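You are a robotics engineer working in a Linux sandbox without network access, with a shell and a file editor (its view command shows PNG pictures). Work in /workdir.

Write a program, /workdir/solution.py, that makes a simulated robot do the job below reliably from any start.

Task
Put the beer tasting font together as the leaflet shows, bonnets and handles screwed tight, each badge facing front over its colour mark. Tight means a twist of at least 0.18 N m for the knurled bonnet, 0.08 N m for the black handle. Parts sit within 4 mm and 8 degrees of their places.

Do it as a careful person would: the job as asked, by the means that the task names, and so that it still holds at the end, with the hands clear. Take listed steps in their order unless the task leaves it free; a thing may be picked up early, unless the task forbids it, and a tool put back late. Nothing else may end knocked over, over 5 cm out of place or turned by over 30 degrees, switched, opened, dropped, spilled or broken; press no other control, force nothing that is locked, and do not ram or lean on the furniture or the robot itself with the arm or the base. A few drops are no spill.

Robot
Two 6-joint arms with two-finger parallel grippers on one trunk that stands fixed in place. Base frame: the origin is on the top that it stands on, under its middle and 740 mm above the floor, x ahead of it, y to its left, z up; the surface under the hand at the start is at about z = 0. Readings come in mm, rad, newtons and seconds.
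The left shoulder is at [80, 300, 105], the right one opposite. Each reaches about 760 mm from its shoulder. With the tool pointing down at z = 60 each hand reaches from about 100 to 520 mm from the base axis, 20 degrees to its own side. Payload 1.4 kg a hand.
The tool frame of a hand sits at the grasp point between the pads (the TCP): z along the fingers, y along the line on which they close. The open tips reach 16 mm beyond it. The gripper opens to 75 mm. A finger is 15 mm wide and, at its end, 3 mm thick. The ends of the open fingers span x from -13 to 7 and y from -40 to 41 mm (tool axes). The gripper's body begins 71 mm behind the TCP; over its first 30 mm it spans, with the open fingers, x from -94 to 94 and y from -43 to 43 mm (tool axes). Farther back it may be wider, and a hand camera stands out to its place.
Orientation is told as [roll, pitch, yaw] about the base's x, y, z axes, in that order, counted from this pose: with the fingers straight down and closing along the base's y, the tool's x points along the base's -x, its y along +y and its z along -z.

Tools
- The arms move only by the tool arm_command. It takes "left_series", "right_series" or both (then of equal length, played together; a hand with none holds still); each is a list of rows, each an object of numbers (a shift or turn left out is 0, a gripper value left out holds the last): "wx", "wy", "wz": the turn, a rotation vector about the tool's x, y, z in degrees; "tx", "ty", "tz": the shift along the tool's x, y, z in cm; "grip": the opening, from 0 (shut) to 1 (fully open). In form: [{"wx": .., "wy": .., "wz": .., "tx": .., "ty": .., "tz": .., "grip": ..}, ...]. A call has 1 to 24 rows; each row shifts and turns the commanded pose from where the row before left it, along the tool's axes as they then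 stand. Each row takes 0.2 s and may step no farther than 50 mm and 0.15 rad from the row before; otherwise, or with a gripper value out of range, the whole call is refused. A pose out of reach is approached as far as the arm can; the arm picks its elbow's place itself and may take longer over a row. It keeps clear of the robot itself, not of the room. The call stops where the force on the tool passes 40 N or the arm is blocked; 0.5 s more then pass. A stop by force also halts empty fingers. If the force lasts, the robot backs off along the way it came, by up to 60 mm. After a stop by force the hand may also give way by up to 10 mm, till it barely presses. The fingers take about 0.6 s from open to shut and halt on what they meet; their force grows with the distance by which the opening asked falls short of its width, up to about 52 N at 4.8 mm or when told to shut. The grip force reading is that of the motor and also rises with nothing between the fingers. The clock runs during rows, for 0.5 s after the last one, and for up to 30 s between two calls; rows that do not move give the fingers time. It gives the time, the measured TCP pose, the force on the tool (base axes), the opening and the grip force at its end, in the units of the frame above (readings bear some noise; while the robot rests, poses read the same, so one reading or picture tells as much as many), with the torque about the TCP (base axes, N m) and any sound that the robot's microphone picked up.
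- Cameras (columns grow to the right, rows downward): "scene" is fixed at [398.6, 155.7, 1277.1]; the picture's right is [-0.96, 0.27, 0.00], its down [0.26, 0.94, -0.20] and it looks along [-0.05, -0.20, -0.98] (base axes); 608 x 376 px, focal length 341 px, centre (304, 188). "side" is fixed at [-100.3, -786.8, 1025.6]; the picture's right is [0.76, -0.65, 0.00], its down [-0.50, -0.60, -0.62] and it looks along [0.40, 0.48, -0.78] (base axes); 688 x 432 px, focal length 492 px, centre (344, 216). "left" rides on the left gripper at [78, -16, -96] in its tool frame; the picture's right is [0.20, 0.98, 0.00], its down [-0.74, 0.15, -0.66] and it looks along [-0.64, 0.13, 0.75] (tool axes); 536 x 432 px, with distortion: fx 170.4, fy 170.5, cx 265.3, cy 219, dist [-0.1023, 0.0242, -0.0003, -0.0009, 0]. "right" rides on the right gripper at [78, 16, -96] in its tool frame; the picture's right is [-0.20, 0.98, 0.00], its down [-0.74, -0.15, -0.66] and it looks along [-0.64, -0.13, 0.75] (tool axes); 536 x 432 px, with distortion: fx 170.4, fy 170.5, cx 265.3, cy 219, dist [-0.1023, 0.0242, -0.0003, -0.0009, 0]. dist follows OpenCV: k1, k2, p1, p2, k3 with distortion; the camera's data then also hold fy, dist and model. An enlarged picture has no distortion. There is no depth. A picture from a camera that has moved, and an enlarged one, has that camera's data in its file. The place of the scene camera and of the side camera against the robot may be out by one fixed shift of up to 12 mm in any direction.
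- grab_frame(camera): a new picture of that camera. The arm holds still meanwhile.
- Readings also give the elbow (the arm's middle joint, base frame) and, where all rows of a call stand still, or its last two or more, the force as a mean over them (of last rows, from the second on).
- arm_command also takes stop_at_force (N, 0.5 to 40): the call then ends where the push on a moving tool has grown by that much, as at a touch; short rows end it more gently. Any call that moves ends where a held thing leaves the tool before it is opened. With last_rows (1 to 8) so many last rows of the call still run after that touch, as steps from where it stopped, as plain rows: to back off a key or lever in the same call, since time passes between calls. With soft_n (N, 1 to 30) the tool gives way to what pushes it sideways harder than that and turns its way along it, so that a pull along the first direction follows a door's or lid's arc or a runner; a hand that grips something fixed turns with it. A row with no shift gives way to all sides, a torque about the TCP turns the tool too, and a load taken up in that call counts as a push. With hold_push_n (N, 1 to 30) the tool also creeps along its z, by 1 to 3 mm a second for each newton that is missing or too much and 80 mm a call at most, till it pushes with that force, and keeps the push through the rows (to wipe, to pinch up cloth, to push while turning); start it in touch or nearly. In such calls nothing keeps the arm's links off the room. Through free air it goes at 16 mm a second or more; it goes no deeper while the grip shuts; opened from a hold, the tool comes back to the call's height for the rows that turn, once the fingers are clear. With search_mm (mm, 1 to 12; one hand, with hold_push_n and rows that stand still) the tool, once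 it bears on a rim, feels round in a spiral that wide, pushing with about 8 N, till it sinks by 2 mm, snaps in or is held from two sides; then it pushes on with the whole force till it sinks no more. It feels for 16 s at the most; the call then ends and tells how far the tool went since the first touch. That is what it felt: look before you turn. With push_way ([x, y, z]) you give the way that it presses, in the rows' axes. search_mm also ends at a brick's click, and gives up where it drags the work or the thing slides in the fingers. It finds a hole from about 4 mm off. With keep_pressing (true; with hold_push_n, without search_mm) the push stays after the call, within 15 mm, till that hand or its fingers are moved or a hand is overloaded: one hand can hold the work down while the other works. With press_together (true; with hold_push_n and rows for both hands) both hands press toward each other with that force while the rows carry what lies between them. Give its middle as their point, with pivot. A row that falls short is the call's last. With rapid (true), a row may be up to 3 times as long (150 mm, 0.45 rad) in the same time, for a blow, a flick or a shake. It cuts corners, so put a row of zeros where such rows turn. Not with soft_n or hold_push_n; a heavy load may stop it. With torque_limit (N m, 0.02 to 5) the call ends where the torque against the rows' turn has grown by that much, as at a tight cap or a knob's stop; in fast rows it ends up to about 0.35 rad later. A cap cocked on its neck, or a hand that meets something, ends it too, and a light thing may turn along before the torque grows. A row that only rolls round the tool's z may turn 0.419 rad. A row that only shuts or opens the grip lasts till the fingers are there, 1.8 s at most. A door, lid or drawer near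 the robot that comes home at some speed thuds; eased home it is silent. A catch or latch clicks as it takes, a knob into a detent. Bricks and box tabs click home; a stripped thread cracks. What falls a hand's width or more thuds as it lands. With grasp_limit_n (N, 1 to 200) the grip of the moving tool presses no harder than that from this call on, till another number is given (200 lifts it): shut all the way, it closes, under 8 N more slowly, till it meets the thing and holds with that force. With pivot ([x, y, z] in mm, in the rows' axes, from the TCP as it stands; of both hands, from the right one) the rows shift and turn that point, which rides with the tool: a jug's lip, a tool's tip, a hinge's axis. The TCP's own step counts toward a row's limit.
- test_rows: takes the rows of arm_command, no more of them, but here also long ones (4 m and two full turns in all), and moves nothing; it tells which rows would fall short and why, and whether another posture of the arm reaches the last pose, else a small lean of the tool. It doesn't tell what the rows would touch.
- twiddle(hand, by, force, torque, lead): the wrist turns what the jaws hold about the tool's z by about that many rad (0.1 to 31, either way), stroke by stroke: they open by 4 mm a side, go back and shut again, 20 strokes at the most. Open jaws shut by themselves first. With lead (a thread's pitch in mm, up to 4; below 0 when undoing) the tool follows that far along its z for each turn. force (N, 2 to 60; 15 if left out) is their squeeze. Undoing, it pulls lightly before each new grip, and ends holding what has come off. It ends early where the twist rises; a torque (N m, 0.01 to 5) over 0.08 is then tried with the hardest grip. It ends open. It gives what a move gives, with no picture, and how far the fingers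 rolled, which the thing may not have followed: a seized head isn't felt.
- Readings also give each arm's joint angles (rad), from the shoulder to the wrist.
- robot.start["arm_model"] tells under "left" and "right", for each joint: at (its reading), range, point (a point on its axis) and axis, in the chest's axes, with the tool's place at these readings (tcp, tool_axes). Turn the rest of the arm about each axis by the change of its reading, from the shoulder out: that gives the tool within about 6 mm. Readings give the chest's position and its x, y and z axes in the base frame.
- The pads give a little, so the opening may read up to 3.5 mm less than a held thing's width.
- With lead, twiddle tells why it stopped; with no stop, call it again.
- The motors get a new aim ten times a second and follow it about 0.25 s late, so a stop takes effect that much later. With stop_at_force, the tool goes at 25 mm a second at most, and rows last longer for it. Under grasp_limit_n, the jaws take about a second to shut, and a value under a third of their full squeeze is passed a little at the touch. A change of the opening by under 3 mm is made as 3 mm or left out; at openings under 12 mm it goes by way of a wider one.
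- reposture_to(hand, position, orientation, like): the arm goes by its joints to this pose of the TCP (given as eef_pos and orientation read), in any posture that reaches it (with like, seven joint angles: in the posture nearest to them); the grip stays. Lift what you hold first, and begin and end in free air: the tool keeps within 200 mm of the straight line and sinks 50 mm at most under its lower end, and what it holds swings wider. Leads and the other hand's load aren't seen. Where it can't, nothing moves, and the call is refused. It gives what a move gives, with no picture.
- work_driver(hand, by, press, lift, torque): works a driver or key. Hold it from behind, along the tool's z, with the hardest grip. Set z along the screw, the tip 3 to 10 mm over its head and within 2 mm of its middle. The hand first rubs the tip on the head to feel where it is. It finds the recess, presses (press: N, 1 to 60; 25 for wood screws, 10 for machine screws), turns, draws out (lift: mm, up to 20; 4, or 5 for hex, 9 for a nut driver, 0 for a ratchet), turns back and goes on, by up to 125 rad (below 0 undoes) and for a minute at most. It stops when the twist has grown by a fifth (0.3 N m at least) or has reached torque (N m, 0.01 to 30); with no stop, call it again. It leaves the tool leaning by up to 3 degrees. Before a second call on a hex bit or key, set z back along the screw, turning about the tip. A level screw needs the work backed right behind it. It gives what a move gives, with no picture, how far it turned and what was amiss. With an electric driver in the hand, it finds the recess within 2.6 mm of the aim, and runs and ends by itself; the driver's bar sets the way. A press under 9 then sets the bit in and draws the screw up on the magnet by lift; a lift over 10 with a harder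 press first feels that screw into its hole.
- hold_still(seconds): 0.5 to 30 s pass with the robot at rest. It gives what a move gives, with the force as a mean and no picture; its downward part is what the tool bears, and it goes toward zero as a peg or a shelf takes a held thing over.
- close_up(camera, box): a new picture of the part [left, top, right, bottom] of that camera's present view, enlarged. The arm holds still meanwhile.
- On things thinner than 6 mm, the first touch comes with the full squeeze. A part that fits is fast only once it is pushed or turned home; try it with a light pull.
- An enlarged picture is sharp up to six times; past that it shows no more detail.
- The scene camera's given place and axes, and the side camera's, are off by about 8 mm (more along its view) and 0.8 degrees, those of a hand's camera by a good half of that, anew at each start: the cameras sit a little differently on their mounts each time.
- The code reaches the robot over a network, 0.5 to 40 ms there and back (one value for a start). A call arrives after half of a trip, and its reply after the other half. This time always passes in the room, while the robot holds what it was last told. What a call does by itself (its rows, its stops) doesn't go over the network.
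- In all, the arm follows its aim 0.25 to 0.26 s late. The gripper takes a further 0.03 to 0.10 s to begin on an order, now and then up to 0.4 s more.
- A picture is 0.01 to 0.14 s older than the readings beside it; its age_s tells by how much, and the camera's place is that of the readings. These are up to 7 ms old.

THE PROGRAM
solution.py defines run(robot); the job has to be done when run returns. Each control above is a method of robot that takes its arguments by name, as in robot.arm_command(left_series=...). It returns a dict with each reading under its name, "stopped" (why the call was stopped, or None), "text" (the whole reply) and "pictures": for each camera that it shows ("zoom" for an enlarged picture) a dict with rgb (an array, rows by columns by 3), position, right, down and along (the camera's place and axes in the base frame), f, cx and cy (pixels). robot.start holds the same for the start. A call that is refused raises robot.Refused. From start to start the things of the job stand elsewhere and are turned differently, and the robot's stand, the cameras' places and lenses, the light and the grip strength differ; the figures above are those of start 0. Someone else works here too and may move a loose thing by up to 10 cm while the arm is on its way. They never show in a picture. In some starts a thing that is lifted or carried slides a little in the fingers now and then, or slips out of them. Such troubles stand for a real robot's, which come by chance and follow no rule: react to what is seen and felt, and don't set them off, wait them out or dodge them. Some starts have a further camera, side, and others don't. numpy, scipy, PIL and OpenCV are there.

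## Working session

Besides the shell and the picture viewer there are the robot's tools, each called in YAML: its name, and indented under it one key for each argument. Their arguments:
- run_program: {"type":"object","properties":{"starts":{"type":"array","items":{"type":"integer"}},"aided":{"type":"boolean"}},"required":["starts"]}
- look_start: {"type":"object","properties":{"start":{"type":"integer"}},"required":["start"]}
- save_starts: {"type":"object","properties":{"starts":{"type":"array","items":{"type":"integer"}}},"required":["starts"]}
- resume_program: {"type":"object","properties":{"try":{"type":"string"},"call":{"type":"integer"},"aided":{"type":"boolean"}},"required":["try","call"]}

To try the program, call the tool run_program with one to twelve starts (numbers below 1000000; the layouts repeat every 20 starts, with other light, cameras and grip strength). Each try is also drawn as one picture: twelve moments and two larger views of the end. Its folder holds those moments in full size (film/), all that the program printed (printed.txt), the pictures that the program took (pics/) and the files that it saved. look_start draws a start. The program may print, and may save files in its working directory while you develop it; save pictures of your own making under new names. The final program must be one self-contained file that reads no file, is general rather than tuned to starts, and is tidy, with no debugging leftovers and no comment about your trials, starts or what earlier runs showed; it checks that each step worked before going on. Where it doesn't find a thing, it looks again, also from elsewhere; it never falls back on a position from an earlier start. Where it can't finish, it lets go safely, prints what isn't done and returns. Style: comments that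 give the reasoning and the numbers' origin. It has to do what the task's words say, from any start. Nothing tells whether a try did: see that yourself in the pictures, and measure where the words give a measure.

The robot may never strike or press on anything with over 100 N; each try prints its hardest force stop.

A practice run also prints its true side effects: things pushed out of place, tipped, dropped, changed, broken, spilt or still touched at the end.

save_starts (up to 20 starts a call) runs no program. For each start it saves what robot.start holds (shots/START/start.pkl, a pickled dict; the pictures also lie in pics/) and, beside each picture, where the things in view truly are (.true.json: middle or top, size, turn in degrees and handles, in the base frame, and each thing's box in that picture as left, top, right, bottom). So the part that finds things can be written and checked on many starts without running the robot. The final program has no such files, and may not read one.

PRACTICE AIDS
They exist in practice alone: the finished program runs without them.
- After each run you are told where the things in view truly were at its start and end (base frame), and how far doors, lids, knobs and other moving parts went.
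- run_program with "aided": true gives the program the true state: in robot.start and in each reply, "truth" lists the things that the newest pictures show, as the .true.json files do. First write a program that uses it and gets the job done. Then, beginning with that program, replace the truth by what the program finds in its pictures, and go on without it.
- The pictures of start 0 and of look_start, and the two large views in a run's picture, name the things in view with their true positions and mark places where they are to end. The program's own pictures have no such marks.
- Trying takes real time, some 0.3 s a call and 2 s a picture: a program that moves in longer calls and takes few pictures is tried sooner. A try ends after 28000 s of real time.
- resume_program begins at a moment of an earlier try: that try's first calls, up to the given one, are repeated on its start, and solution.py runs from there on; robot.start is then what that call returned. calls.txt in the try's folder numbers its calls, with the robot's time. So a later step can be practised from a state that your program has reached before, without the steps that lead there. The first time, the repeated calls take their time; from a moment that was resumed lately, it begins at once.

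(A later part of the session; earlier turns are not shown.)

```bash
cd /workdir; cat src/e_arm.py src/f_bench.py
```

```text
# ======================================================================== the arms

class Arm:
    """One arm with its camera. Poses given to it and by it are true poses in the world, which
    is the base frame as it is tied to the font."""

    def __init__(self, bench, hand):
        self.bench, self.hand, self.posture = bench, hand, Posture(hand, bench.doubts)
        self.command = self.reading()
        self.lens = Picture(bench.robot.start['pictures'][hand])
        self.mount = inv(self.reading()) @ self.lens.C
        self.held, self.grip, self.held_width, self.drift = None, None, 0., np.zeros(6)

    # -------------------------------------------------------------------- readings
    def value(self, name):
        return self.bench.readings[f'{self.hand}_{name}']

    def reading(self):
        R = Rotation.from_euler('xyz', self.value('orientation')).as_matrix()
        return pose(R, self.value('eef_pos')) @ FINGERS_DOWN

    def joints(self):
        return solve_joints(self.hand, self.reading())

    def tool(self):
        return self.posture.tool(self.joints())

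    def width(self):
        return max(self.value('gripper_width'), 0.)

    def body(self, margin=2.):
        """The hand, and the arm's links, as things that hide others or are in their way."""
        points = apply(self.posture.base(), chain(self.hand, self.joints())[0])
        points[0, 2] = 0
        links = [Rod(a, b, 42 + margin, weight=0) for a, b in zip(points[:4], points[1:5])]
        links += [Ball(p, 52 + margin, weight=0) for p in points[1:5]]
        eye = self.mount[:3, 3]
        camera = [Ball(eye + [14, 0, -17], 21, weight=0), Rod(eye + [7, 0, -15], (-13, 0, -122), 8, weight=0)]
        return [Thing('hand', hand_solids(self.width(), margin) + camera, (0, 0, -90), 150, self.tool()),
                Thing('arm', links, points[2], 480, np.eye(4))]

    # -------------------------------------------------------------------- moving
    def send(self, rows, **options):
        """Returns whether all rows ran. Otherwise the command goes on from where the tool is."""
        robot, done = self.bench.robot, True
        for k in range(0, len(rows), 24):
            try:
                self.bench.readings = robot.arm_command(**{self.hand + '_series': rows[k:k + 24]}, **options)
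                done = not self.bench.readings['stopped']
            except robot.Refused as why:
                LOG('REFUSED', why)
                done = False
            if not done:
                break
        distance, angle = apart(self.command, self.reading())
        done = done and distance < 25 and angle < .2
        if not done:
            self.command = self.reading()
        if self.held:
            self.held.T = self.tool() @ self.grip
            if not self.feels(self.held_width):
                part, self.held = self.held, None
                raise Lost(f'the {part.name} slipped out of the fingers')
        return done

    def feels(self, width):
        """Whether the shut fingers hold something that wide; the pads give by up to 3.5 mm."""
        return max(width - 4, width / 3) < self.width() < width + 3

    def follow(self, commands, step=45., opening=None, **options):
        """Straight from command to command, in rows of at most step mm and step / 330 rad."""
        rows = []
        for goal in commands:
            distance, angle = apart(self.command, goal)
            count = max(1, math.ceil(max(distance, angle * 330) / step))
            for left in range(count, 0, -1):
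                ahead = between(self.command, goal, 1 / left)
                x = untwist(inv(self.command) @ ahead) * ([.1] * 3 + [1 / DEG] * 3)
                rows.append(dict(zip(('tx', 'ty', 'tz', 'wx', 'wy', 'wz'), x.tolist())))
                self.command = ahead
        if opening is not None:
            rows[0]['grip'] = min(opening / FULL_WIDTH, 1.)
        return self.send(rows, **options)

    def command_for(self, T):
        return chain(self.hand, self.posture.joints(T))[2]

    def glide(self, *poses, **options):
        return self.follow([self.command_for(T) for T in poses], **options)

    def nudge(self, *poses, learn=.6, step=8., pressing=(0, 0, 0), **options):
        """A short, exact move. The soft joints rest a few mm off their aim, and wander by about
        one, so a share of each miss is learnt and allowed for in the next move; but not a miss
        along the line on which the hand is pressing."""
        goals = [self.command_for(T) for T in poses]
        done = self.follow([goal @ twist(self.drift) for goal in goals], step, **options)
        miss, line = untwist(inv(self.reading()) @ goals[-1]), np.r_[pressing @ self.tool()[:3, :3], 0, 0, 0]
        most = np.repeat((7, .02), 3)
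        self.drift = (self.drift + learn * (miss - miss @ line * line)).clip(-most, most)
        return done

    def miss(self, T, point=PAD_CORNER):
        """By how much a point of the tool misses the place that it has at T."""
        return apply(self.tool(), point) - apply(T, point)

    def settle(self, T, within=.5, point=PAD_CORNER, tries=8):
        """Nudges till the point is so near its place sideways; height is half as critical."""
        for _ in range(tries):
            if np.linalg.norm(self.miss(T, point) * [1, 1, .5]) < within:
                break
            self.nudge(T)

    def open(self, width):
        self.held = None
        self.send([{'grip': min(width / FULL_WIDTH, 1.)}])

    def close(self, force):
        self.send([{'grip': 0.}, {}, {}], grasp_limit_n=force)

    # -------------------------------------------------------------------- planning
    def gaps(self, joints, width, things, load=None):
        """For each set of joint readings, the gap (mm) between each point of the hand and the
        nearest of the things or the table; also the points' heights and their distances from
        the fingertips. load is a held part."""
        balls = hand_balls(width, self.mount[:3, 3])
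        levers = np.hypot(*(balls[:, :3] - PAD_CORNER)[:, ::2].T)
        if load:
            outline = part_outline(load)
            balls = np.vstack([balls, np.column_stack([apply(self.grip, outline[:, :3]), outline[:, 3]])])
        base, points, own = self.posture.base(), [], []
        for q in joints:
            links, _, T = chain(self.hand, self.posture.bent(q))
            forearm = links[2] + np.outer((.4, .7, 1), links[3] - links[2])
            hand = apply(T @ twist(self.posture.x[Posture.TOOL]), balls[:, :3])
            points.append(apply(base, np.vstack([hand, forearm])))
            # The robot refuses to bring the camera near the arm's own foot and upper link.
            rods = [Rod(links[0] * [1, 1, 0], links[0] + 40 * Z, 100), Rod(links[1], links[2], 95)]
            own.append(min(rod.distance(apply(T, self.mount[None, :3, 3]))[0] for rod in rods))
        levers = np.r_[levers, np.zeros(len(balls) - len(levers)), [200] * 3]
        radii, points = np.tile(np.r_[balls[:, 3], [55] * 3], len(joints)), np.concatenate(points)
        heights = points[:, 2] - radii
        gaps = heights.copy()
        for thing in things:
            near = np.flatnonzero(np.linalg.norm(points - thing.centre(), axis=1) - radii < thing.radius + 30)
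            if len(near):
                gaps[near] = np.minimum(gaps[near], thing.distance(points[near]) - radii[near])
        gaps = gaps.reshape(len(joints), -1)
        gaps[:, -1] = np.minimum(gaps[:, -1], np.array(own) + 8)
        return gaps, heights.reshape(gaps.shape), levers

    def ease(self, poses, width, ignore=None):
        """How well the arm can take these poses for fine work: from 0 (barely) to 1, or below 0.
        The fingertips are placed to half a millimetre, the far parts of the hand to a centimetre."""
        joints = []
        for T in poses:
            joints.append(self.posture.joints(T))
            if joint_room(joints[-1]) < .04:
                return -1.
        gaps, _, levers = self.gaps(joints, width, [t for t in self.bench.obstacles() if t is not ignore])
        room = (min(map(joint_room, joints)) - .04) / .2
        return min(room, (gaps / (.5 + np.minimum(.1 * levers, 12))).min() - .4, 1.)

    def clearances(self, joints, width):
        """Room (mm) for travelling, beyond a margin that grows from the fingertips to 8 mm.
        Unknown loose parts are up to 76 mm high, so the table counts as that much higher."""
        things = [t for t in self.bench.obstacles() if t is not self.held] + self.bench.other(self).body(margin=35)
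        gaps, heights, levers = self.gaps(joints, width, things, self.held)
        return np.column_stack([(gaps - np.minimum(.15 * levers, 8)).min(1), heights.min(1) - 76])

    def route(self, goal, width):
        """Joint readings to pass on the way to goal. If the straight way is not free, random
        branches grow from both ends till two meet, and the detour is then cut short."""
        start, random = self.joints(), np.random.default_rng(0)
        ends = self.clearances([start, goal], width)

        def free(a, b):
            way = joint_steps(a, b, 20)[::-1]
            # Near a tight end the way may be as tight as that end, elsewhere it has 10 mm to spare.
            from_ends = np.abs(way[:, None] - [start, goal]).max(2, keepdims=True) * 400
            needed = (np.minimum(ends, 10) - [1, 8] + .05 * from_ends).min(1).clip(max=10)
            return all((self.clearances(way[k::4], width) > needed[k::4]).all() for k in range(min(4, len(way))))

        def nearest(branches, q):
            return min(branches, key=lambda branch: np.linalg.norm((branch[-1] - q) * JOINT_LEVERS))

        trees, way = ([[start]], [[goal]]), [start, goal] if free(start, goal) else None
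        for attempt in range(1500):
            if way:
                break
            side, size = attempt % 2, min(.2 + attempt / 300, .9)
            aim = start + (goal - start) * random.uniform(-.1, 1.1) + size * random.normal([0, -.6, .2, 0, 0, 0], .7)
            aim = aim.clip(*(JOINT_RANGE + [.08, -.08]).T)
            branch = nearest(trees[side], aim)
            via = branch[-1] + (aim - branch[-1]) * random.choice((.15, .4, 1))
            if free(branch[-1], via):
                trees[side].append(branch + [via])
                other = nearest(trees[1 - side], via)
                if free(via, other[-1]):
                    way = (branch + [via] + other[::-1])[::1 - 2 * side]
        if not way:
            raise Failed(f'no free way for the {self.hand} arm')
        stops = [0]
        while stops[-1] < len(way) - 1:
            stops.append(next(k for k in range(len(way) - 1, 0, -1) if k == stops[-1] + 1 or free(way[stops[-1]], way[k])))
        return [way[k] for k in stops[1:]]

    def travel(self, T, opening=None):
        """To T along a free way. In joint space no point of the way is out of reach."""
        goal, self.drift = self.posture.joints(T), np.zeros(6)
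        for _ in range(3):
            stops = [self.joints()] + self.route(goal, max(self.width(), opening or 0))
            way = np.vstack([joint_steps(a, b, 40) for a, b in zip(stops, stops[1:])])
            if self.follow([chain(self.hand, q)[2] for q in way], step=49, opening=opening):
                return
        raise Failed(f'the {self.hand} arm is stopped on its way')

    # -------------------------------------------------------------------- seeing
    def pictures(self, *regions, wide=True):
        """The wide picture, and an enlarged one of each region (centre, radius)."""
        C, robot = self.tool() @ self.mount, self.bench.robot
        self.lens.C = C
        shots = [robot.grab_frame(camera=self.hand)['pictures'][self.hand]] if wide else []
        shots += [robot.close_up(camera=self.hand, box=zoom_box(self.lens, *region))['pictures']['zoom'] for region in regions]
        return [Picture(shot, C) for shot in shots]

    def in_view(self, part, T, tool):
        """The share of a part at T that no other thing hides from the camera."""
        eye = apply(tool, self.mount[:3, 3])
        sights = apply(T, part_outline(part)[:, :3]) - eye
        others = [thing for thing in self.bench.things if thing.kind and math.dist(thing.T[:2, 3], T[:2, 3]) > 10 and thing is not part]
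        return 1 - np.mean(np.any([thing.hides(eye, sights) for thing in others], 0))

    def expect(self, thing):
        """How the twist by which this hand misjudges a thing goes with the errors of arms and
        boards, and that twist's covariance."""
        rate, board = np.zeros((6, 72)), thing.board or thing
        if thing is not self.held:
            rate[:, Doubts.SLOTS[self.hand]] = -adjoint(inv(thing.T)) @ self.posture.move_to(self.joints())
        if board.name in Doubts.SLOTS:
            rate[:, Doubts.SLOTS[board.name]] = adjoint(inv(thing.T) @ board.T)
        return rate, rate @ self.bench.doubts.cov @ rate.T + thing.doubt + spread([.2] * 3, [.001] * 3)

    def match(self, thing, pictures, **effort):
        """Fits a thing in this hand's pictures."""
        prior, C = self.expect(thing)[1], self.tool() @ self.mount
        for picture in pictures:
            picture.C = C
        return search([(p, thing.solids) for p in pictures], thing.T, prior, self.bench.blockers(thing), **effort)

    def sight(self, thing, pictures, least=.35):
        """Fits a thing. If the share least of its edges is found, the misfit is shared out
        between the thing's pose and the arm's errors. Returns whether it was."""
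        fit, (rate, prior), C = self.match(thing, pictures), self.expect(thing), pictures[0].C
        self.bench.note(self.hand, thing, pictures, fit)
        if min(fit.score, fit.all_round) < least or fit.hits < 20:
            return False
        self.bench.learn(rate, prior, fit)
        self.bench.correct(thing, prior, fit)
        C = thing.T @ inv(fit.T) @ C
        for picture in pictures:
            picture.C = C
        if self.held:
            self.held.T = self.tool() @ self.grip
        return True


def joint_steps(a, b, step):
    """Joint readings from a (left out) to b that move the tool by about step mm each."""
    turn_rate = np.abs([b[0] - a[0], (b - a)[1:4].sum(), b[4] - a[4], b[5] - a[5]])
    count = max(np.linalg.norm((b - a) * JOINT_LEVERS), 320 * np.linalg.norm(turn_rate)) / step
    return np.linspace(a, b, math.ceil(count + 1e-9) + 1)[1:]


def part_outline(part):
    """Points with radii that cover a part."""
    if part.kind in ('tray', 'grid'):
        return np.array([(x, y, z, 0) for x in np.linspace(-135, 135, 19) for y in (-28, 0, 28) for z in (0, part.height)])
    if part.kind == 'badge':
        return np.array([(0, 25 * math.sin(a), 47 + 25 * math.cos(a), 4) for a in np.arange(12) * 30 * DEG] + [(0, 0, 8, 8)])
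    r = {'pin': 7, 'washer': 10.5, 'bonnet': 15.6, 'handle': 13}[part.kind]
    return np.array([(r * math.cos(a), r * math.sin(a), z, 0) for a in np.arange(8) * 45 * DEG
                     for z in np.linspace(0, part.height, part.height // 15 + 2)])


def zoom_box(lens, centre, radius):
    """The part of a camera's view that holds a ball; enlarging gains nothing beyond six times."""
    point = apply(inv(lens.C), centre)
    uv = lens.pixels(point + radius * np.vstack([across(unit(point)), -np.array(across(unit(point)))]))
    half = lens.size * np.clip((np.ptp(uv, axis=0) / lens.size).max(), 1 / 6, 1) / 2
    middle = np.clip(lens.pixels(point), half, lens.size - half)
    return [int(v) for v in np.r_[middle - half, middle + half].round()]


# ======================================================================== the bench

class Bench:
    """What is known of the work place."""

    def __init__(self, robot):
        self.robot, self.readings = robot, robot.start
        self.things, self.parts, self.font, self.earlier, self.doubts = [], [], None, {}, Doubts()
        self.marks, self.fitted = (), {}
        self.cameras = {name: Picture(data) for name, data in robot.start['pictures'].items() if name not in SIDE}
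        self.arms = {hand: Arm(self, hand) for hand in SIDE}
        # The scene camera's pole stands on the base frame's origin.
        self.pole = Thing('pole', [upright(0, 0, 0, 900, 60)], (0, 0, 300), 400, np.eye(4))
        # The font stands about in the middle of the table, 840 mm from the wall on its left.
        self.wall = Thing('wall', [Box((-900, 760, 0), (900, 900, 900))], (0, 0, 0), 1500, shift(y=-190))

    def other(self, arm):
        return self.arms['left' if arm.hand == 'right' else 'right']

    def all(self, kind):
        return [part for part in self.parts if part.kind == kind]

    def obstacles(self):
        foot = [Box((-55, -105, 0), (45, 105, 22)), upright(0, 0, 0, 105, 42)]
        feet = [Thing('foot', foot, (0, 0, 50), 130, arm.posture.base() @ shift(*arm_base(hand)[:2])) for hand, arm in self.arms.items()]
        return self.things + [self.pole, self.wall] + feet

    def blockers(self, thing):
        return [t for t in self.things if t is not thing] + [t for arm in self.arms.values() for t in arm.body()]

    def put(self, thing, T, doubt=None):
        """Corrects a thing's pose, and with a board that of the parts on it."""
        for part in self.parts:
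            if part.board is thing:
                part.T = T @ inv(thing.T) @ part.T
        thing.T = T
        if doubt is not None and thing.name in STORED:
            self.doubts.renew(thing.name, doubt)
        elif doubt is not None:
            thing.doubt = doubt
        if thing not in self.things:
            self.things.append(thing)

    def learn(self, rate, prior, fit):
        errors = self.doubts.learn(rate, prior, fit)
        for hand, arm in self.arms.items():
            arm.posture.x += errors[hand]
        for board in self.things:
            if board.name in STORED:
                self.put(board, board.T @ twist(errors[board.name]))

    def correct(self, thing, prior, fit):
        """Gives the thing that share of a fit's twist which its own doubt has in the prior."""
        gain = thing.doubt @ np.linalg.inv(prior)
        thing.doubt = thing.doubt - gain @ (prior - fit.cov) @ gain.T
        self.put(thing, thing.T @ twist(gain @ fit.x))
        for arm in self.arms.values():
            if arm.held is thing:
                arm.grip = inv(arm.tool()) @ thing.T

    def forget(self, part):
        if part in self.things:
            self.things.remove(part)

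    def watch(self, part):
        """Fits a part near the font from the fixed cameras, each set right by the font first."""
        for name, lens in self.cameras.items():
            picture = self.enlarged(name, part.centre(), 175)
            fit = search([(picture, self.font.solids)], self.font.T, spread([1.] * 3, [.001] * 3), self.blockers(self.font))
            self.note(name, self.font, [picture], fit)
            picture.C = self.font.T @ inv(fit.T) @ lens.C
            prior = part.doubt + spread([.7] * 3, [.003] * 3)
            fit = search([(picture, part.solids)], part.T, prior, self.blockers(part))
            self.note(name, part, [picture], fit)
            if fit.score > .4 and fit.hits > 30:
                self.correct(part, prior, fit)

    def clear_for(self, arm=None):
        """One arm works at a time; the other waits at the side."""
        for other in self.arms.values():
            if other is not arm and apart(other.tool(), park_pose(other.hand))[0] > 60:
                other.travel(park_pose(other.hand))

    def enlarged(self, camera, centre, radius):
        lens = self.cameras[camera]
        return Picture(self.robot.close_up(camera=camera, box=zoom_box(lens, centre, radius))['pictures']['zoom'], lens.C)

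    def overview(self):
        """From each fixed camera, the wide picture and three enlarged ones that cover the table."""
        return {name: [Picture(self.robot.grab_frame(camera=name)['pictures'][name], lens.C)]
                + [self.enlarged(name, (370, y, 30), 290) for y in (300, -130, -540)] for name, lens in self.cameras.items()}

    def note(self, *what):
        pass


def park_pose(hand, heading=100 * DEG):
    """Drawn in and swung aside: clear of the wall, and hiding little from the fixed cameras."""
    return flat(*arm_base(hand)[:2], heading * SIDE[hand]) @ pointing((190, 0, 285), 0, 35 * DEG)


def viewpoint(arm, point, distance, tilt, turned_by=0.):
    """A free tool pose from which the camera sees a point past the fingers: as near as may be
    to the given distance, tilt, and heading off the arm's own direction. None if there is none."""
    radial = math.atan2(*(point - arm_base(arm.hand))[1::-1])
    options = itertools.product(np.arange(0, 71, 10) * DEG, np.arange(-80, 81, 20) * DEG, (1, 1.25, 1.5, 1.9))
    for t, heading, farther in sorted(options, key=lambda o: 1.5 * abs(o[0] - tilt) + abs(o[1] - turned_by) + 2 * o[2]):
        T = pointing((0, 0, 0), radial + heading, t)
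        T[:3, 3] = point - T[:3, :3] @ (arm.mount[:3, 3] + distance * farther * unit([-.2, 0, 1]))
        q = arm.posture.joints(T)
        if joint_room(q) > .15 and arm.clearances([q], FULL_WIDTH).min() > 20:
            return T
    return None


def calibrate(arm):
    """Finds the hand camera's true place from the fingers, which it sees against the bare table
    between the arms."""
    s = SIDE[arm.hand]
    arm.travel(pointing((150, 100 * s, 130), -75 * DEG * s))
    pictures, widths = [], []
    for width in (75, 45, 19, 0):
        arm.open(width)
        pictures += arm.pictures((apply(arm.tool(), (0, 0, -15)), 52), wide=False)
        widths.append(arm.width())
    arm.mount, score = find_mount(pictures, widths, arm.mount)
    return score
```

```bash
cd /workdir; kill -- -$(cat /tmp/bash_jobs.1000/0f8824cc2d8b/pid); cat src/g_find.py src/g_hunt.py
```

```text
# ======================================================================== finding things

class TopView:
    """Pictures from one camera laid onto the level plane at height z, in cells of CELL mm.
    Colours are relative to the table's, which fills most of the area that the arms reach."""

    CELL, CORNER, SIZE = 2.5, np.array([40., -900.]), (272, 624)

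    def __init__(self, pictures, z, blockers):
        cells = self.CORNER + self.CELL * np.indices(self.SIZE).transpose(1, 2, 0)
        points, eye = np.dstack([cells, np.full(self.SIZE, z)]), pictures[0].C[:3, 3]
        self.rgb, self.seen = np.zeros(points.shape, np.float32), np.zeros(self.SIZE, bool)
        for picture in pictures:
            local = apply(inv(picture.C), points)
            shown = picture.shows(local)
            image = picture.blurred(.7)
            layer = cv2.remap(image, picture.pixels(local).astype(np.float32), None, cv2.INTER_LINEAR)
            both = shown & self.seen
            gain = np.median((self.rgb[both] + 1) / (layer[both] + 1), axis=0) if both.any() else 1
            self.rgb[shown], self.seen = (layer * gain)[shown], self.seen | shown
        sights = (points[::2, ::2] - eye).reshape(-1, 3)
        hidden = np.any([thing.hides(eye, sights) for thing in blockers], 0).reshape(-1, self.SIZE[1] // 2)
        self.seen &= cv2.dilate(np.kron(hidden, np.ones((2, 2))), np.ones((3, 3))) == 0
        self.rgb = np.where(self.seen[..., None], self.rgb / np.median(self.rgb[self.seen], axis=0), 1)

    def warmth(self):
        return (self.rgb[..., 0] - self.rgb[..., 2]) / (self.rgb.sum(2) + .5)

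    def darkness(self):
        return -np.log(self.rgb.max(2).clip(.25, 1.1))

    def stripes(self):
        grey = np.log(self.rgb.mean(2) + .2)
        return np.abs(grey - cv2.GaussianBlur(grey, (0, 0), 1.5))

    def oddness(self, size):
        """How far each colour is from the usual one within size mm."""
        image = np.uint8((np.log(self.rgb + .15) * 60 + 140).clip(0, 255))
        usual = cv2.medianBlur(image, 2 * round(size / self.CELL) + 1)
        return (np.linalg.norm(image - usual.astype(float), axis=2) / 60).clip(max=1.2)

    def change(self, earlier):
        return np.linalg.norm(np.log((self.rgb + .15) / (earlier.rgb + .15)), axis=2) + ~earlier.seen

    def only_near(self, point, reach):
        cells = self.CORNER + self.CELL * np.indices(self.SIZE).transpose(1, 2, 0)
        self.seen &= np.linalg.norm(cells - point[:2], axis=2) < reach

    def patches(self, feature, length, width, count):
        """Level poses of the rectangles in which the feature most exceeds that all round them."""
        step = min(.3, .35 * width / length, 20 / length)
        yaws = np.linspace(0, math.pi, round(math.pi / step), endpoint=False)
        offsets = lattice(*[(math.hypot(length, width) / 2 + 12, self.CELL)] * 2)
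        side, scores = math.isqrt(len(offsets)), []
        layers = np.dstack([feature * self.seen, self.seen]).astype(np.float32)
        for yaw in yaws:
            beyond = (np.abs(offsets @ rotation(yaw * Z)[:2, :2]) - [length / 2, width / 2]).max(1).reshape(side, side)
            inner, outer = (cv2.filter2D(layers, -1, mask / mask.sum(), borderType=cv2.BORDER_CONSTANT)
                            for mask in (beyond < 0, (beyond > 2) & (beyond < 12)))
            scores.append((inner[..., 0] / (inner[..., 1] + .1) - outer[..., 0] / (outer[..., 1] + .01))
                          * np.sqrt(outer[..., 1].clip(0)))
        best, turned_by, found = np.max(scores, 0), yaws[np.argmax(scores, 0)], []
        for _ in range(count):
            cell = np.unravel_index(best.argmax(), self.SIZE)
            found.append(flat(*(self.CORNER + self.CELL * np.array(cell)), turned_by[cell]))
            cv2.circle(best, (int(cell[1]), int(cell[0])), round(.6 * max(width, length / 2) / self.CELL), -9, -1)
        return found


# What tells a thing from above: a feature, and the height, length and width of its patch.
SIGNS = {'font': (TopView.warmth, 170, 264, 53), 'parts board': (TopView.warmth, 10, 219, 129),
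         'handle board': (TopView.warmth, 10, 219, 129), 'tray': (TopView.darkness, 20, 269, 55),
         'grid': (TopView.stripes, 14, 270, 56)}
STORED_DOUBT = spread(1.5, 1.5, .5, .01, .01, .01)
LEVEL_DOUBT = spread(7, 7, 2, .004, .004, .05)


def most_central(pictures, point):
    return min(pictures[1:] or pictures, key=lambda p: np.abs(p.pixels(apply(inv(p.C), point)) / p.size - .5).max())


def candidates(bench, thing, pictures, count):
    feature, z, length, width = SIGNS[thing.kind or thing.name]
    view = TopView(pictures, z, bench.blockers(thing))
    return view.patches(feature(view), length, width, count)


def facing_robot(T):
    return T if T[0, 0] > 0 else T @ turn(Z, math.pi)


def find_font(bench, views):
    """The font defines the world; the fixed cameras' poses are corrected to agree with it."""
    font = font_model()
    for camera, pictures in list(views.items()):
        trials = [facing_robot(T @ turn(Z, math.pi / 2)) for T in candidates(bench, font, pictures, 2)]
        fits = [search([(most_central(pictures, T[:3, 3]), font.solids)], T, spread(9, 9, 12, .012, .012, .04),
                       bench.blockers(font)) for T in (trials if font.T is None else [font.T])]
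        fit = max(fits, key=lambda fit: fit.hits)
        bench.note(camera, font, [most_central(pictures, fit.T[:3, 3])], fit)
        if fit.score < .35:
            del bench.cameras[camera], views[camera]
            continue
        if font.T is None:
            font.T = flat(*fit.T[:2, 3], yaw_of(fit.T))
        bench.cameras[camera].C[:] = font.T @ inv(fit.T) @ bench.cameras[camera].C
    if font.T is None:
        raise Failed('the font is not to be seen')
    bench.font = font
    bench.put(font, font.T)
    bench.wall.T = shift(y=max(font.T[1, 3], bench.wall.T[1, 3]))


def find_leaflets(bench, views):
    """The two cards stand behind the work. They matter only as things not to knock over."""
    fits = [(search([(pictures[0], card.solids) for pictures in views.values()], flat(580, y, yaw),
                    spread(45, 60, 5, .01, .01, .07), bench.blockers(card), keep=1), card)
            for card in map(leaflet_model, (420, 297)) for y in (-550, -350, -100, 150, 350) for yaw in (-.2, 0, .2)]
    while fits:
        fit, card = max(fits, key=lambda pair: pair[0].hits * pair[0].score)
        card.T = flat(*fit.T[:2, 3], yaw_of(fit.T))
        bench.note('scene', card, views['scene'][:1], fit)
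        bench.things.append(card)
        fits = [(f, c) for f, c in fits if c is not card and abs(f.T[1, 3] - fit.T[1, 3]) > 340]


def find(bench, thing, views):
    """Looks for a board, the tray or the grid on the table. Returns whether it was found."""
    # The washers tell the two boards apart.
    fits, washers = [], [Ring((x, 0, 23), Z, 10.45, WHITE, 3.) for x in (-75, 0, 75) if thing.name == 'parts board']
    others = [other for other in bench.things if other is not thing and other.kind not in PATCHES]
    for pictures in views.values():
        for T in candidates(bench, thing, pictures, 3):
            if all(math.dist(T[:2, 3], other.centre()[:2]) > 70 for other in others):
                shown = [(most_central(p, T[:3, 3]), thing.solids + washers) for p in views.values()]
                fits.append((search(shown, facing_robot(T), LEVEL_DOUBT, bench.blockers(thing), keep=2), shown))
    if not fits:
        return False
    fit, shown = max(fits, key=lambda pair: pair[0].hits * pair[0].score ** 2)
    bench.note('scene', thing, [p for p, _ in shown], fit)
    if fit.score < .45:
        return False
    bench.put(thing, flat(*fit.T[:2, 3], yaw_of(fit.T)), spread(3, 3, .3, .002, .002, .015))
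    return True


def survey(bench):
    for arm in bench.arms.values():
        start, s = arm.tool()[:3, 3], SIDE[arm.hand]
        # The hands start over the low things; back and outward leads away from the font.
        arm.glide(pointing(start + [-50, 25 * s, 35], 0, 12 * DEG), *(park_pose(arm.hand, h * DEG) for h in (25, 50, 75, 100)))
    views = bench.earlier = bench.overview()
    find_font(bench, views)
    find_leaflets(bench, views)
    bench.parts += [part_model('tray'), part_model('grid')]
    for thing in [parts_board_model(), handle_board_model()] + bench.parts:
        if not find(bench, thing, views):
            raise Failed(f'the {thing.name} is not to be seen')
        for kind, y, z in STORED.get(thing.name, ()):
            for x in (-75, 0, 75):
                part = part_model(kind)
                part.board = thing
                bench.parts.append(part)
                bench.put(part, thing.T @ shift(x, y, z), STORED_DOUBT)


# ======================================================================== looking for lost parts

# Length and width of the patch that a small part makes from above.
PATCHES = {'pin': (55, 10), 'washer': (19, 19), 'bonnet': (28, 26), 'handle': (60, 24), 'badge': (52, 50)}
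# A part that has fallen over rests on two rings, given by their heights along it and their radii.
RINGS = {'pin': ((20, 7), (64.5, 3.9)), 'bonnet': ((0, 15.6), (16, 15.6)),
         'handle': ((0, 9.2), (64.5, 13.25)), 'badge': ((0, 3.5), (70, 3.5))}


def ground(bench, point):
    """The height of what a part would lie on there: table, board, plate, tray or grid."""
    heights = np.arange(44.5, 0, -1)
    line = np.column_stack([np.tile(point[:2], (len(heights), 1)), heights])
    inside = np.any([thing.distance(line) < 0 for thing in bench.things if thing.radius > 100], 0)
    return heights[inside.argmax()] + .5 if inside.any() else 0.


def lying(bench, part, point, yaw):
    """The pose of a part that lies with its middle over the point and its top toward yaw."""
    way, ((z0, r0), (z1, r1)) = np.array([math.cos(yaw), math.sin(yaw), 0]), RINGS[part.kind]
    h0, h1 = (ground(bench, point + (z - part.height / 2) * way) + r for z, r in RINGS[part.kind])
    slope = math.asin(np.clip((h1 - h0) / (z1 - z0), -.6, .6))
    middle = max(h0 + (part.height / 2 - z0) * math.sin(slope), ground(bench, point) + (r0 + r1) / 2)
    return flat(*point[:2], yaw, middle) @ turn(Y, math.pi / 2 - slope) @ shift(z=-part.height / 2)


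def resting_poses(bench, part, point, count):
    """The ways in which a part can rest at a point, with count directions where that matters."""
    yaws, standing = np.linspace(0, 2 * math.pi, count, endpoint=False), flat(*point[:2], 0, ground(bench, point))
    if part.kind in ('tray', 'grid'):
        return [standing @ turn(Z, yaw / 2) for yaw in yaws]
    poses = [lying(bench, part, point, yaw) for yaw in yaws if part.kind in RINGS]
    if part.kind == 'badge':
        return poses + [T @ turn(Z, math.pi) for T in poses]
    return [standing] + poses


def stored_places(bench, kind):
    """The empty places for such a part on its board."""
    places = [board.T @ shift(x, y, z) for board in bench.things
              for stored, y, z in STORED.get(board.name, ()) if stored == kind for x in (-75, 0, 75)]
    return [T for T in places if all(math.dist(t.T[:3, 3], T[:3, 3]) > 15 for t in bench.things if t.kind)]


def resting_doubt(part, T, slide):
    """Doubt about a pose that rests on something, tipping and turning about the part's middle."""
    upright_and_round = abs(T[2, 2]) > .9 and part.kind != 'badge'
    carried = adjoint(inv(T) @ shift(*apply(T, part.middle)))
    tip, spin = (.03, .001) if upright_and_round else (.05, .14)
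    return carried @ spread(slide, slide, 1.5, tip, tip, spin) @ carried.T


def known(bench, part, T):
    """Whether a part at T would be where another one is known to be."""
    return any(other.distance(apply(T, [part.middle]))[0] < 3 for other in bench.things
               if other.kind in PATCHES and other is not part)


def sight_marks(arm, point, pictures):
    """Sights the board or font that is nearest to the point, which sets the arm right there."""
    marks = [t for t in arm.bench.things if t is arm.bench.font or t.name in STORED]
    mark = min(marks, key=lambda t: t.distance(point[None])[0])
    return mark.distance(point[None])[0] > 130 or arm.sight(mark, pictures)


def go_and_see(bench, point, distance, tilt, turned_by=0., rather=None):
    """Brings a hand's camera to a view of the point. Returns the arm, or None if neither can."""
    for arm in sorted(bench.arms.values(), key=lambda a: math.dist(point, arm_base(a.hand)) - 150 * (a is rather)):
        bench.clear_for(arm)
        T = viewpoint(arm, point, distance, tilt, turned_by)
        if T is not None:
            arm.travel(T, FULL_WIDTH)
            return arm
    return None


def try_poses(arm, part, poses, slide, pictures):
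    """The poses to which a part's fits lead from these poses, the best first."""
    trials = []
    for part.T in poses:
        part.doubt = resting_doubt(part, part.T, slide)
        fit = arm.match(part, pictures, budget=1000, keep=2)
        trials.append((fit.all_round * math.sqrt(fit.hits), part.T @ twist(fit.x)))
    return [T for _, T in sorted(trials, key=lambda trial: -trial[0]) if not known(arm.bench, part, T)]


def identify(arm, part, point):
    """Tries all the ways in which the part could rest on the sight line through the point."""
    bench = arm.bench
    pictures = arm.pictures((point, part.radius + 35), wide=False)
    eye, poses = pictures[0].C[:3, 3], resting_poses(bench, part, point, 16)
    if part.kind == 'bonnet':
        poses.append(poses[0] @ shift(z=part.height) @ turn(X, math.pi))
    poses = [shift(*(eye - point)[:2] * (apply(T, part.middle)[2] - point[2]) / (eye - point)[2]) @ T for T in poses]
    poses += [T for T in stored_places(bench, part.kind) if math.dist(T[:2, 3], point[:2]) < 50]
    for part.T in try_poses(arm, part, poses, 6, pictures)[:1]:
        if abs(part.T[2, 2]) < .8 and part.kind in RINGS and part.kind != 'badge':
            part.T = shift(*part.T[:3, 3]) @ turn(Z, math.atan2(part.T[1, 2], part.T[0, 2])) @ turn(Y, lean_of(part.T))
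        part.doubt = resting_doubt(part, part.T, 3)
        return arm.sight(part, pictures, .5)
    return False


def scan(bench, part, point, reach, tilt=10 * DEG):
    """Looks for a small part within reach of the point, with a hand's camera."""
    arm = go_and_see(bench, point, 200, tilt)
    if arm is None:
        return False
    pictures, level = arm.pictures((point, reach + 40)), max(ground(bench, point), BOARD_TOP) + 2
    sight_marks(arm, point, pictures)
    view = TopView(pictures, level, bench.blockers(part))
    feature = view.oddness(PATCHES[part.kind][1] + 25)
    view.only_near(point, reach + 50)
    spots = [np.r_[T[:2, 3], level] for T in view.patches(feature, *PATCHES[part.kind], 4)]
    if part.kind in ('washer', 'bonnet'):
        # These may be of the table's colour, but their outline is the same however they stand.
        poses = [resting_poses(bench, part, point + (*step, 0), 0)[0] for step in lattice((reach, 40), (reach, 40))]
        spots[:0] = [apply(T, part.middle) for T in try_poses(arm, part, poses, 10, pictures[1:])[:1]]
    return any(identify(arm, part, spot) for spot in spots)


def hunt(bench, part):
    """Finds a lost part: round where it was, where the fixed cameras see something odd that
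    has changed, and at last by sweeping the table and the corners under the font."""
    if part.board:
        visit(bench, part.board)
    last, part.board = part.centre() * [1, 1, 0] + BOARD_TOP * Z, None
    if ground(bench, last) + part.height > part.centre()[2]:
        part.doubt = resting_doubt(part, part.T, 3)
        arm = go_and_see(bench, part.centre(), 120 + part.radius, 35 * DEG)
        if arm and look_at_part(arm, part, .5):
            return
    if part.kind in PATCHES and scan(bench, part, last, 100):
        return
    bench.clear_for()
    views, earlier = bench.overview(), bench.earlier
    if part.kind not in PATCHES:
        if find(bench, part, views):
            return
    else:
        for name, pictures in views.items():
            view = TopView(pictures, BOARD_TOP + 2, bench.blockers(part))
            feature = view.oddness(PATCHES[part.kind][1] + 25)
            if name in earlier:
                feature = np.minimum(feature, view.change(TopView(earlier[name], BOARD_TOP + 2, [bench.pole])))
            for T in view.patches(feature, *PATCHES[part.kind], 3):
                if scan(bench, part, T[:3, 3] + BOARD_TOP * Z, 30):
                    return
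        spots = [np.array([x, y, BOARD_TOP]) for x in (200, 370, 540) for y in range(-680, 681, 170)]
        for spot in sorted(spots, key=lambda spot: math.dist(spot, last))[:12]:
            if scan(bench, part, spot, 110, 30 * DEG):
                return
    raise Failed(f'the {part.name} is nowhere to be seen')


def visit(bench, board):
    """Looks at a board from near, and returns the arm that did. If someone has moved the board,
    it is sought anew, and its parts go along."""
    for tilt in (25 * DEG, 15 * DEG, 35 * DEG):
        arm = go_and_see(bench, board.centre(), 230, tilt)
        if arm and arm.sight(board, arm.pictures((board.centre(), 140)), .45):
            return arm
        bench.clear_for()
        find(bench, board, bench.overview())
    raise Failed(f'the {board.name} is not to be seen from near')


def colours_at(pictures, points):
    """Which of the three colours is at which of three points."""
    chromas = []
    for picture, point in zip(pictures, points):
        pixels = picture.pixels(apply(inv(picture.C), point)).round().astype(int).clip(0, picture.size - 1)
        rgb = np.median(picture.rgb[pixels[:, 1], pixels[:, 0]], axis=0)
        chromas.append(rgb / (rgb.sum() + 20))
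    return max(itertools.permutations(COLOURS), key=lambda names: sum(c @ COLOURS[n] for c, n in zip(chromas, names)))


def read_marks(bench):
    """Each hand looks at the font from two sides, to learn its arm's errors. Returns the
    colours of the marks, from the left."""
    font, colours = bench.font, None
    for arm in bench.arms.values():
        bench.clear_for(arm)
        calibrate(arm)
        for tilt, turned_by in ((55 * DEG, 0.), (40 * DEG, .6 * SIDE[arm.hand])):
            T = viewpoint(arm, apply(font.T, (-70, 0, 150)), 260, tilt, turned_by)
            if T is not None:
                arm.travel(T, FULL_WIDTH)
                pictures = arm.pictures((font.centre() + 40 * Z, 180))
                if arm.sight(font, pictures) and not colours:
                    patch = np.c_[np.zeros(15), lattice((6, 3), (2, 2))]
                    marks = [apply(font.T, patch + (-7.75, y, 206.3)) for y in (TAP_PITCH, 0, -TAP_PITCH)]
                    colours = colours_at(pictures[1:] * 3, marks)
    if not colours:
        raise Failed('the colour marks are not to be seen')
    return colours


def check_boards(bench):
    """Looks at the parts on each board, reads the badges' colours, and finds what has strayed."""
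    missing = []
    for board in [thing for thing in bench.things if thing.name in STORED]:
        arm = visit(bench, board)
        for kind, y, z in STORED[board.name]:
            row = [part for part in bench.things if part.board is board and part.kind == kind]
            pictures = [arm.pictures((part.centre(), part.radius + 25), wide=False)[0] for part in row]
            if kind == 'badge':
                # The top of the face, which the badge in front does not hide.
                patch = np.c_[np.full(15, -3.4), lattice((8, 4), (2, 2)) + (0, 65)]
                for part, colour in zip(row, colours_at(pictures, [apply(part.T, patch) for part in row])):
                    part.solids, part.colour, part.name = part_model(kind, colour).solids, colour, f'{colour} badge'
            missing += [part for part, picture in zip(row, pictures) if not arm.sight(part, [picture], .45)]
    LOG('missing', [p.name for p in missing])
    for part in missing:
        bench.forget(part)
    # These were gone before the first pictures, so a change since then does not point to them.
    earlier, bench.earlier = bench.earlier, {}
    for part in missing:
        part.board = None
        hunt(bench, part)
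        LOG('found', part.name, part.centre(), part.T[:3, 2])
    bench.earlier = earlier
```

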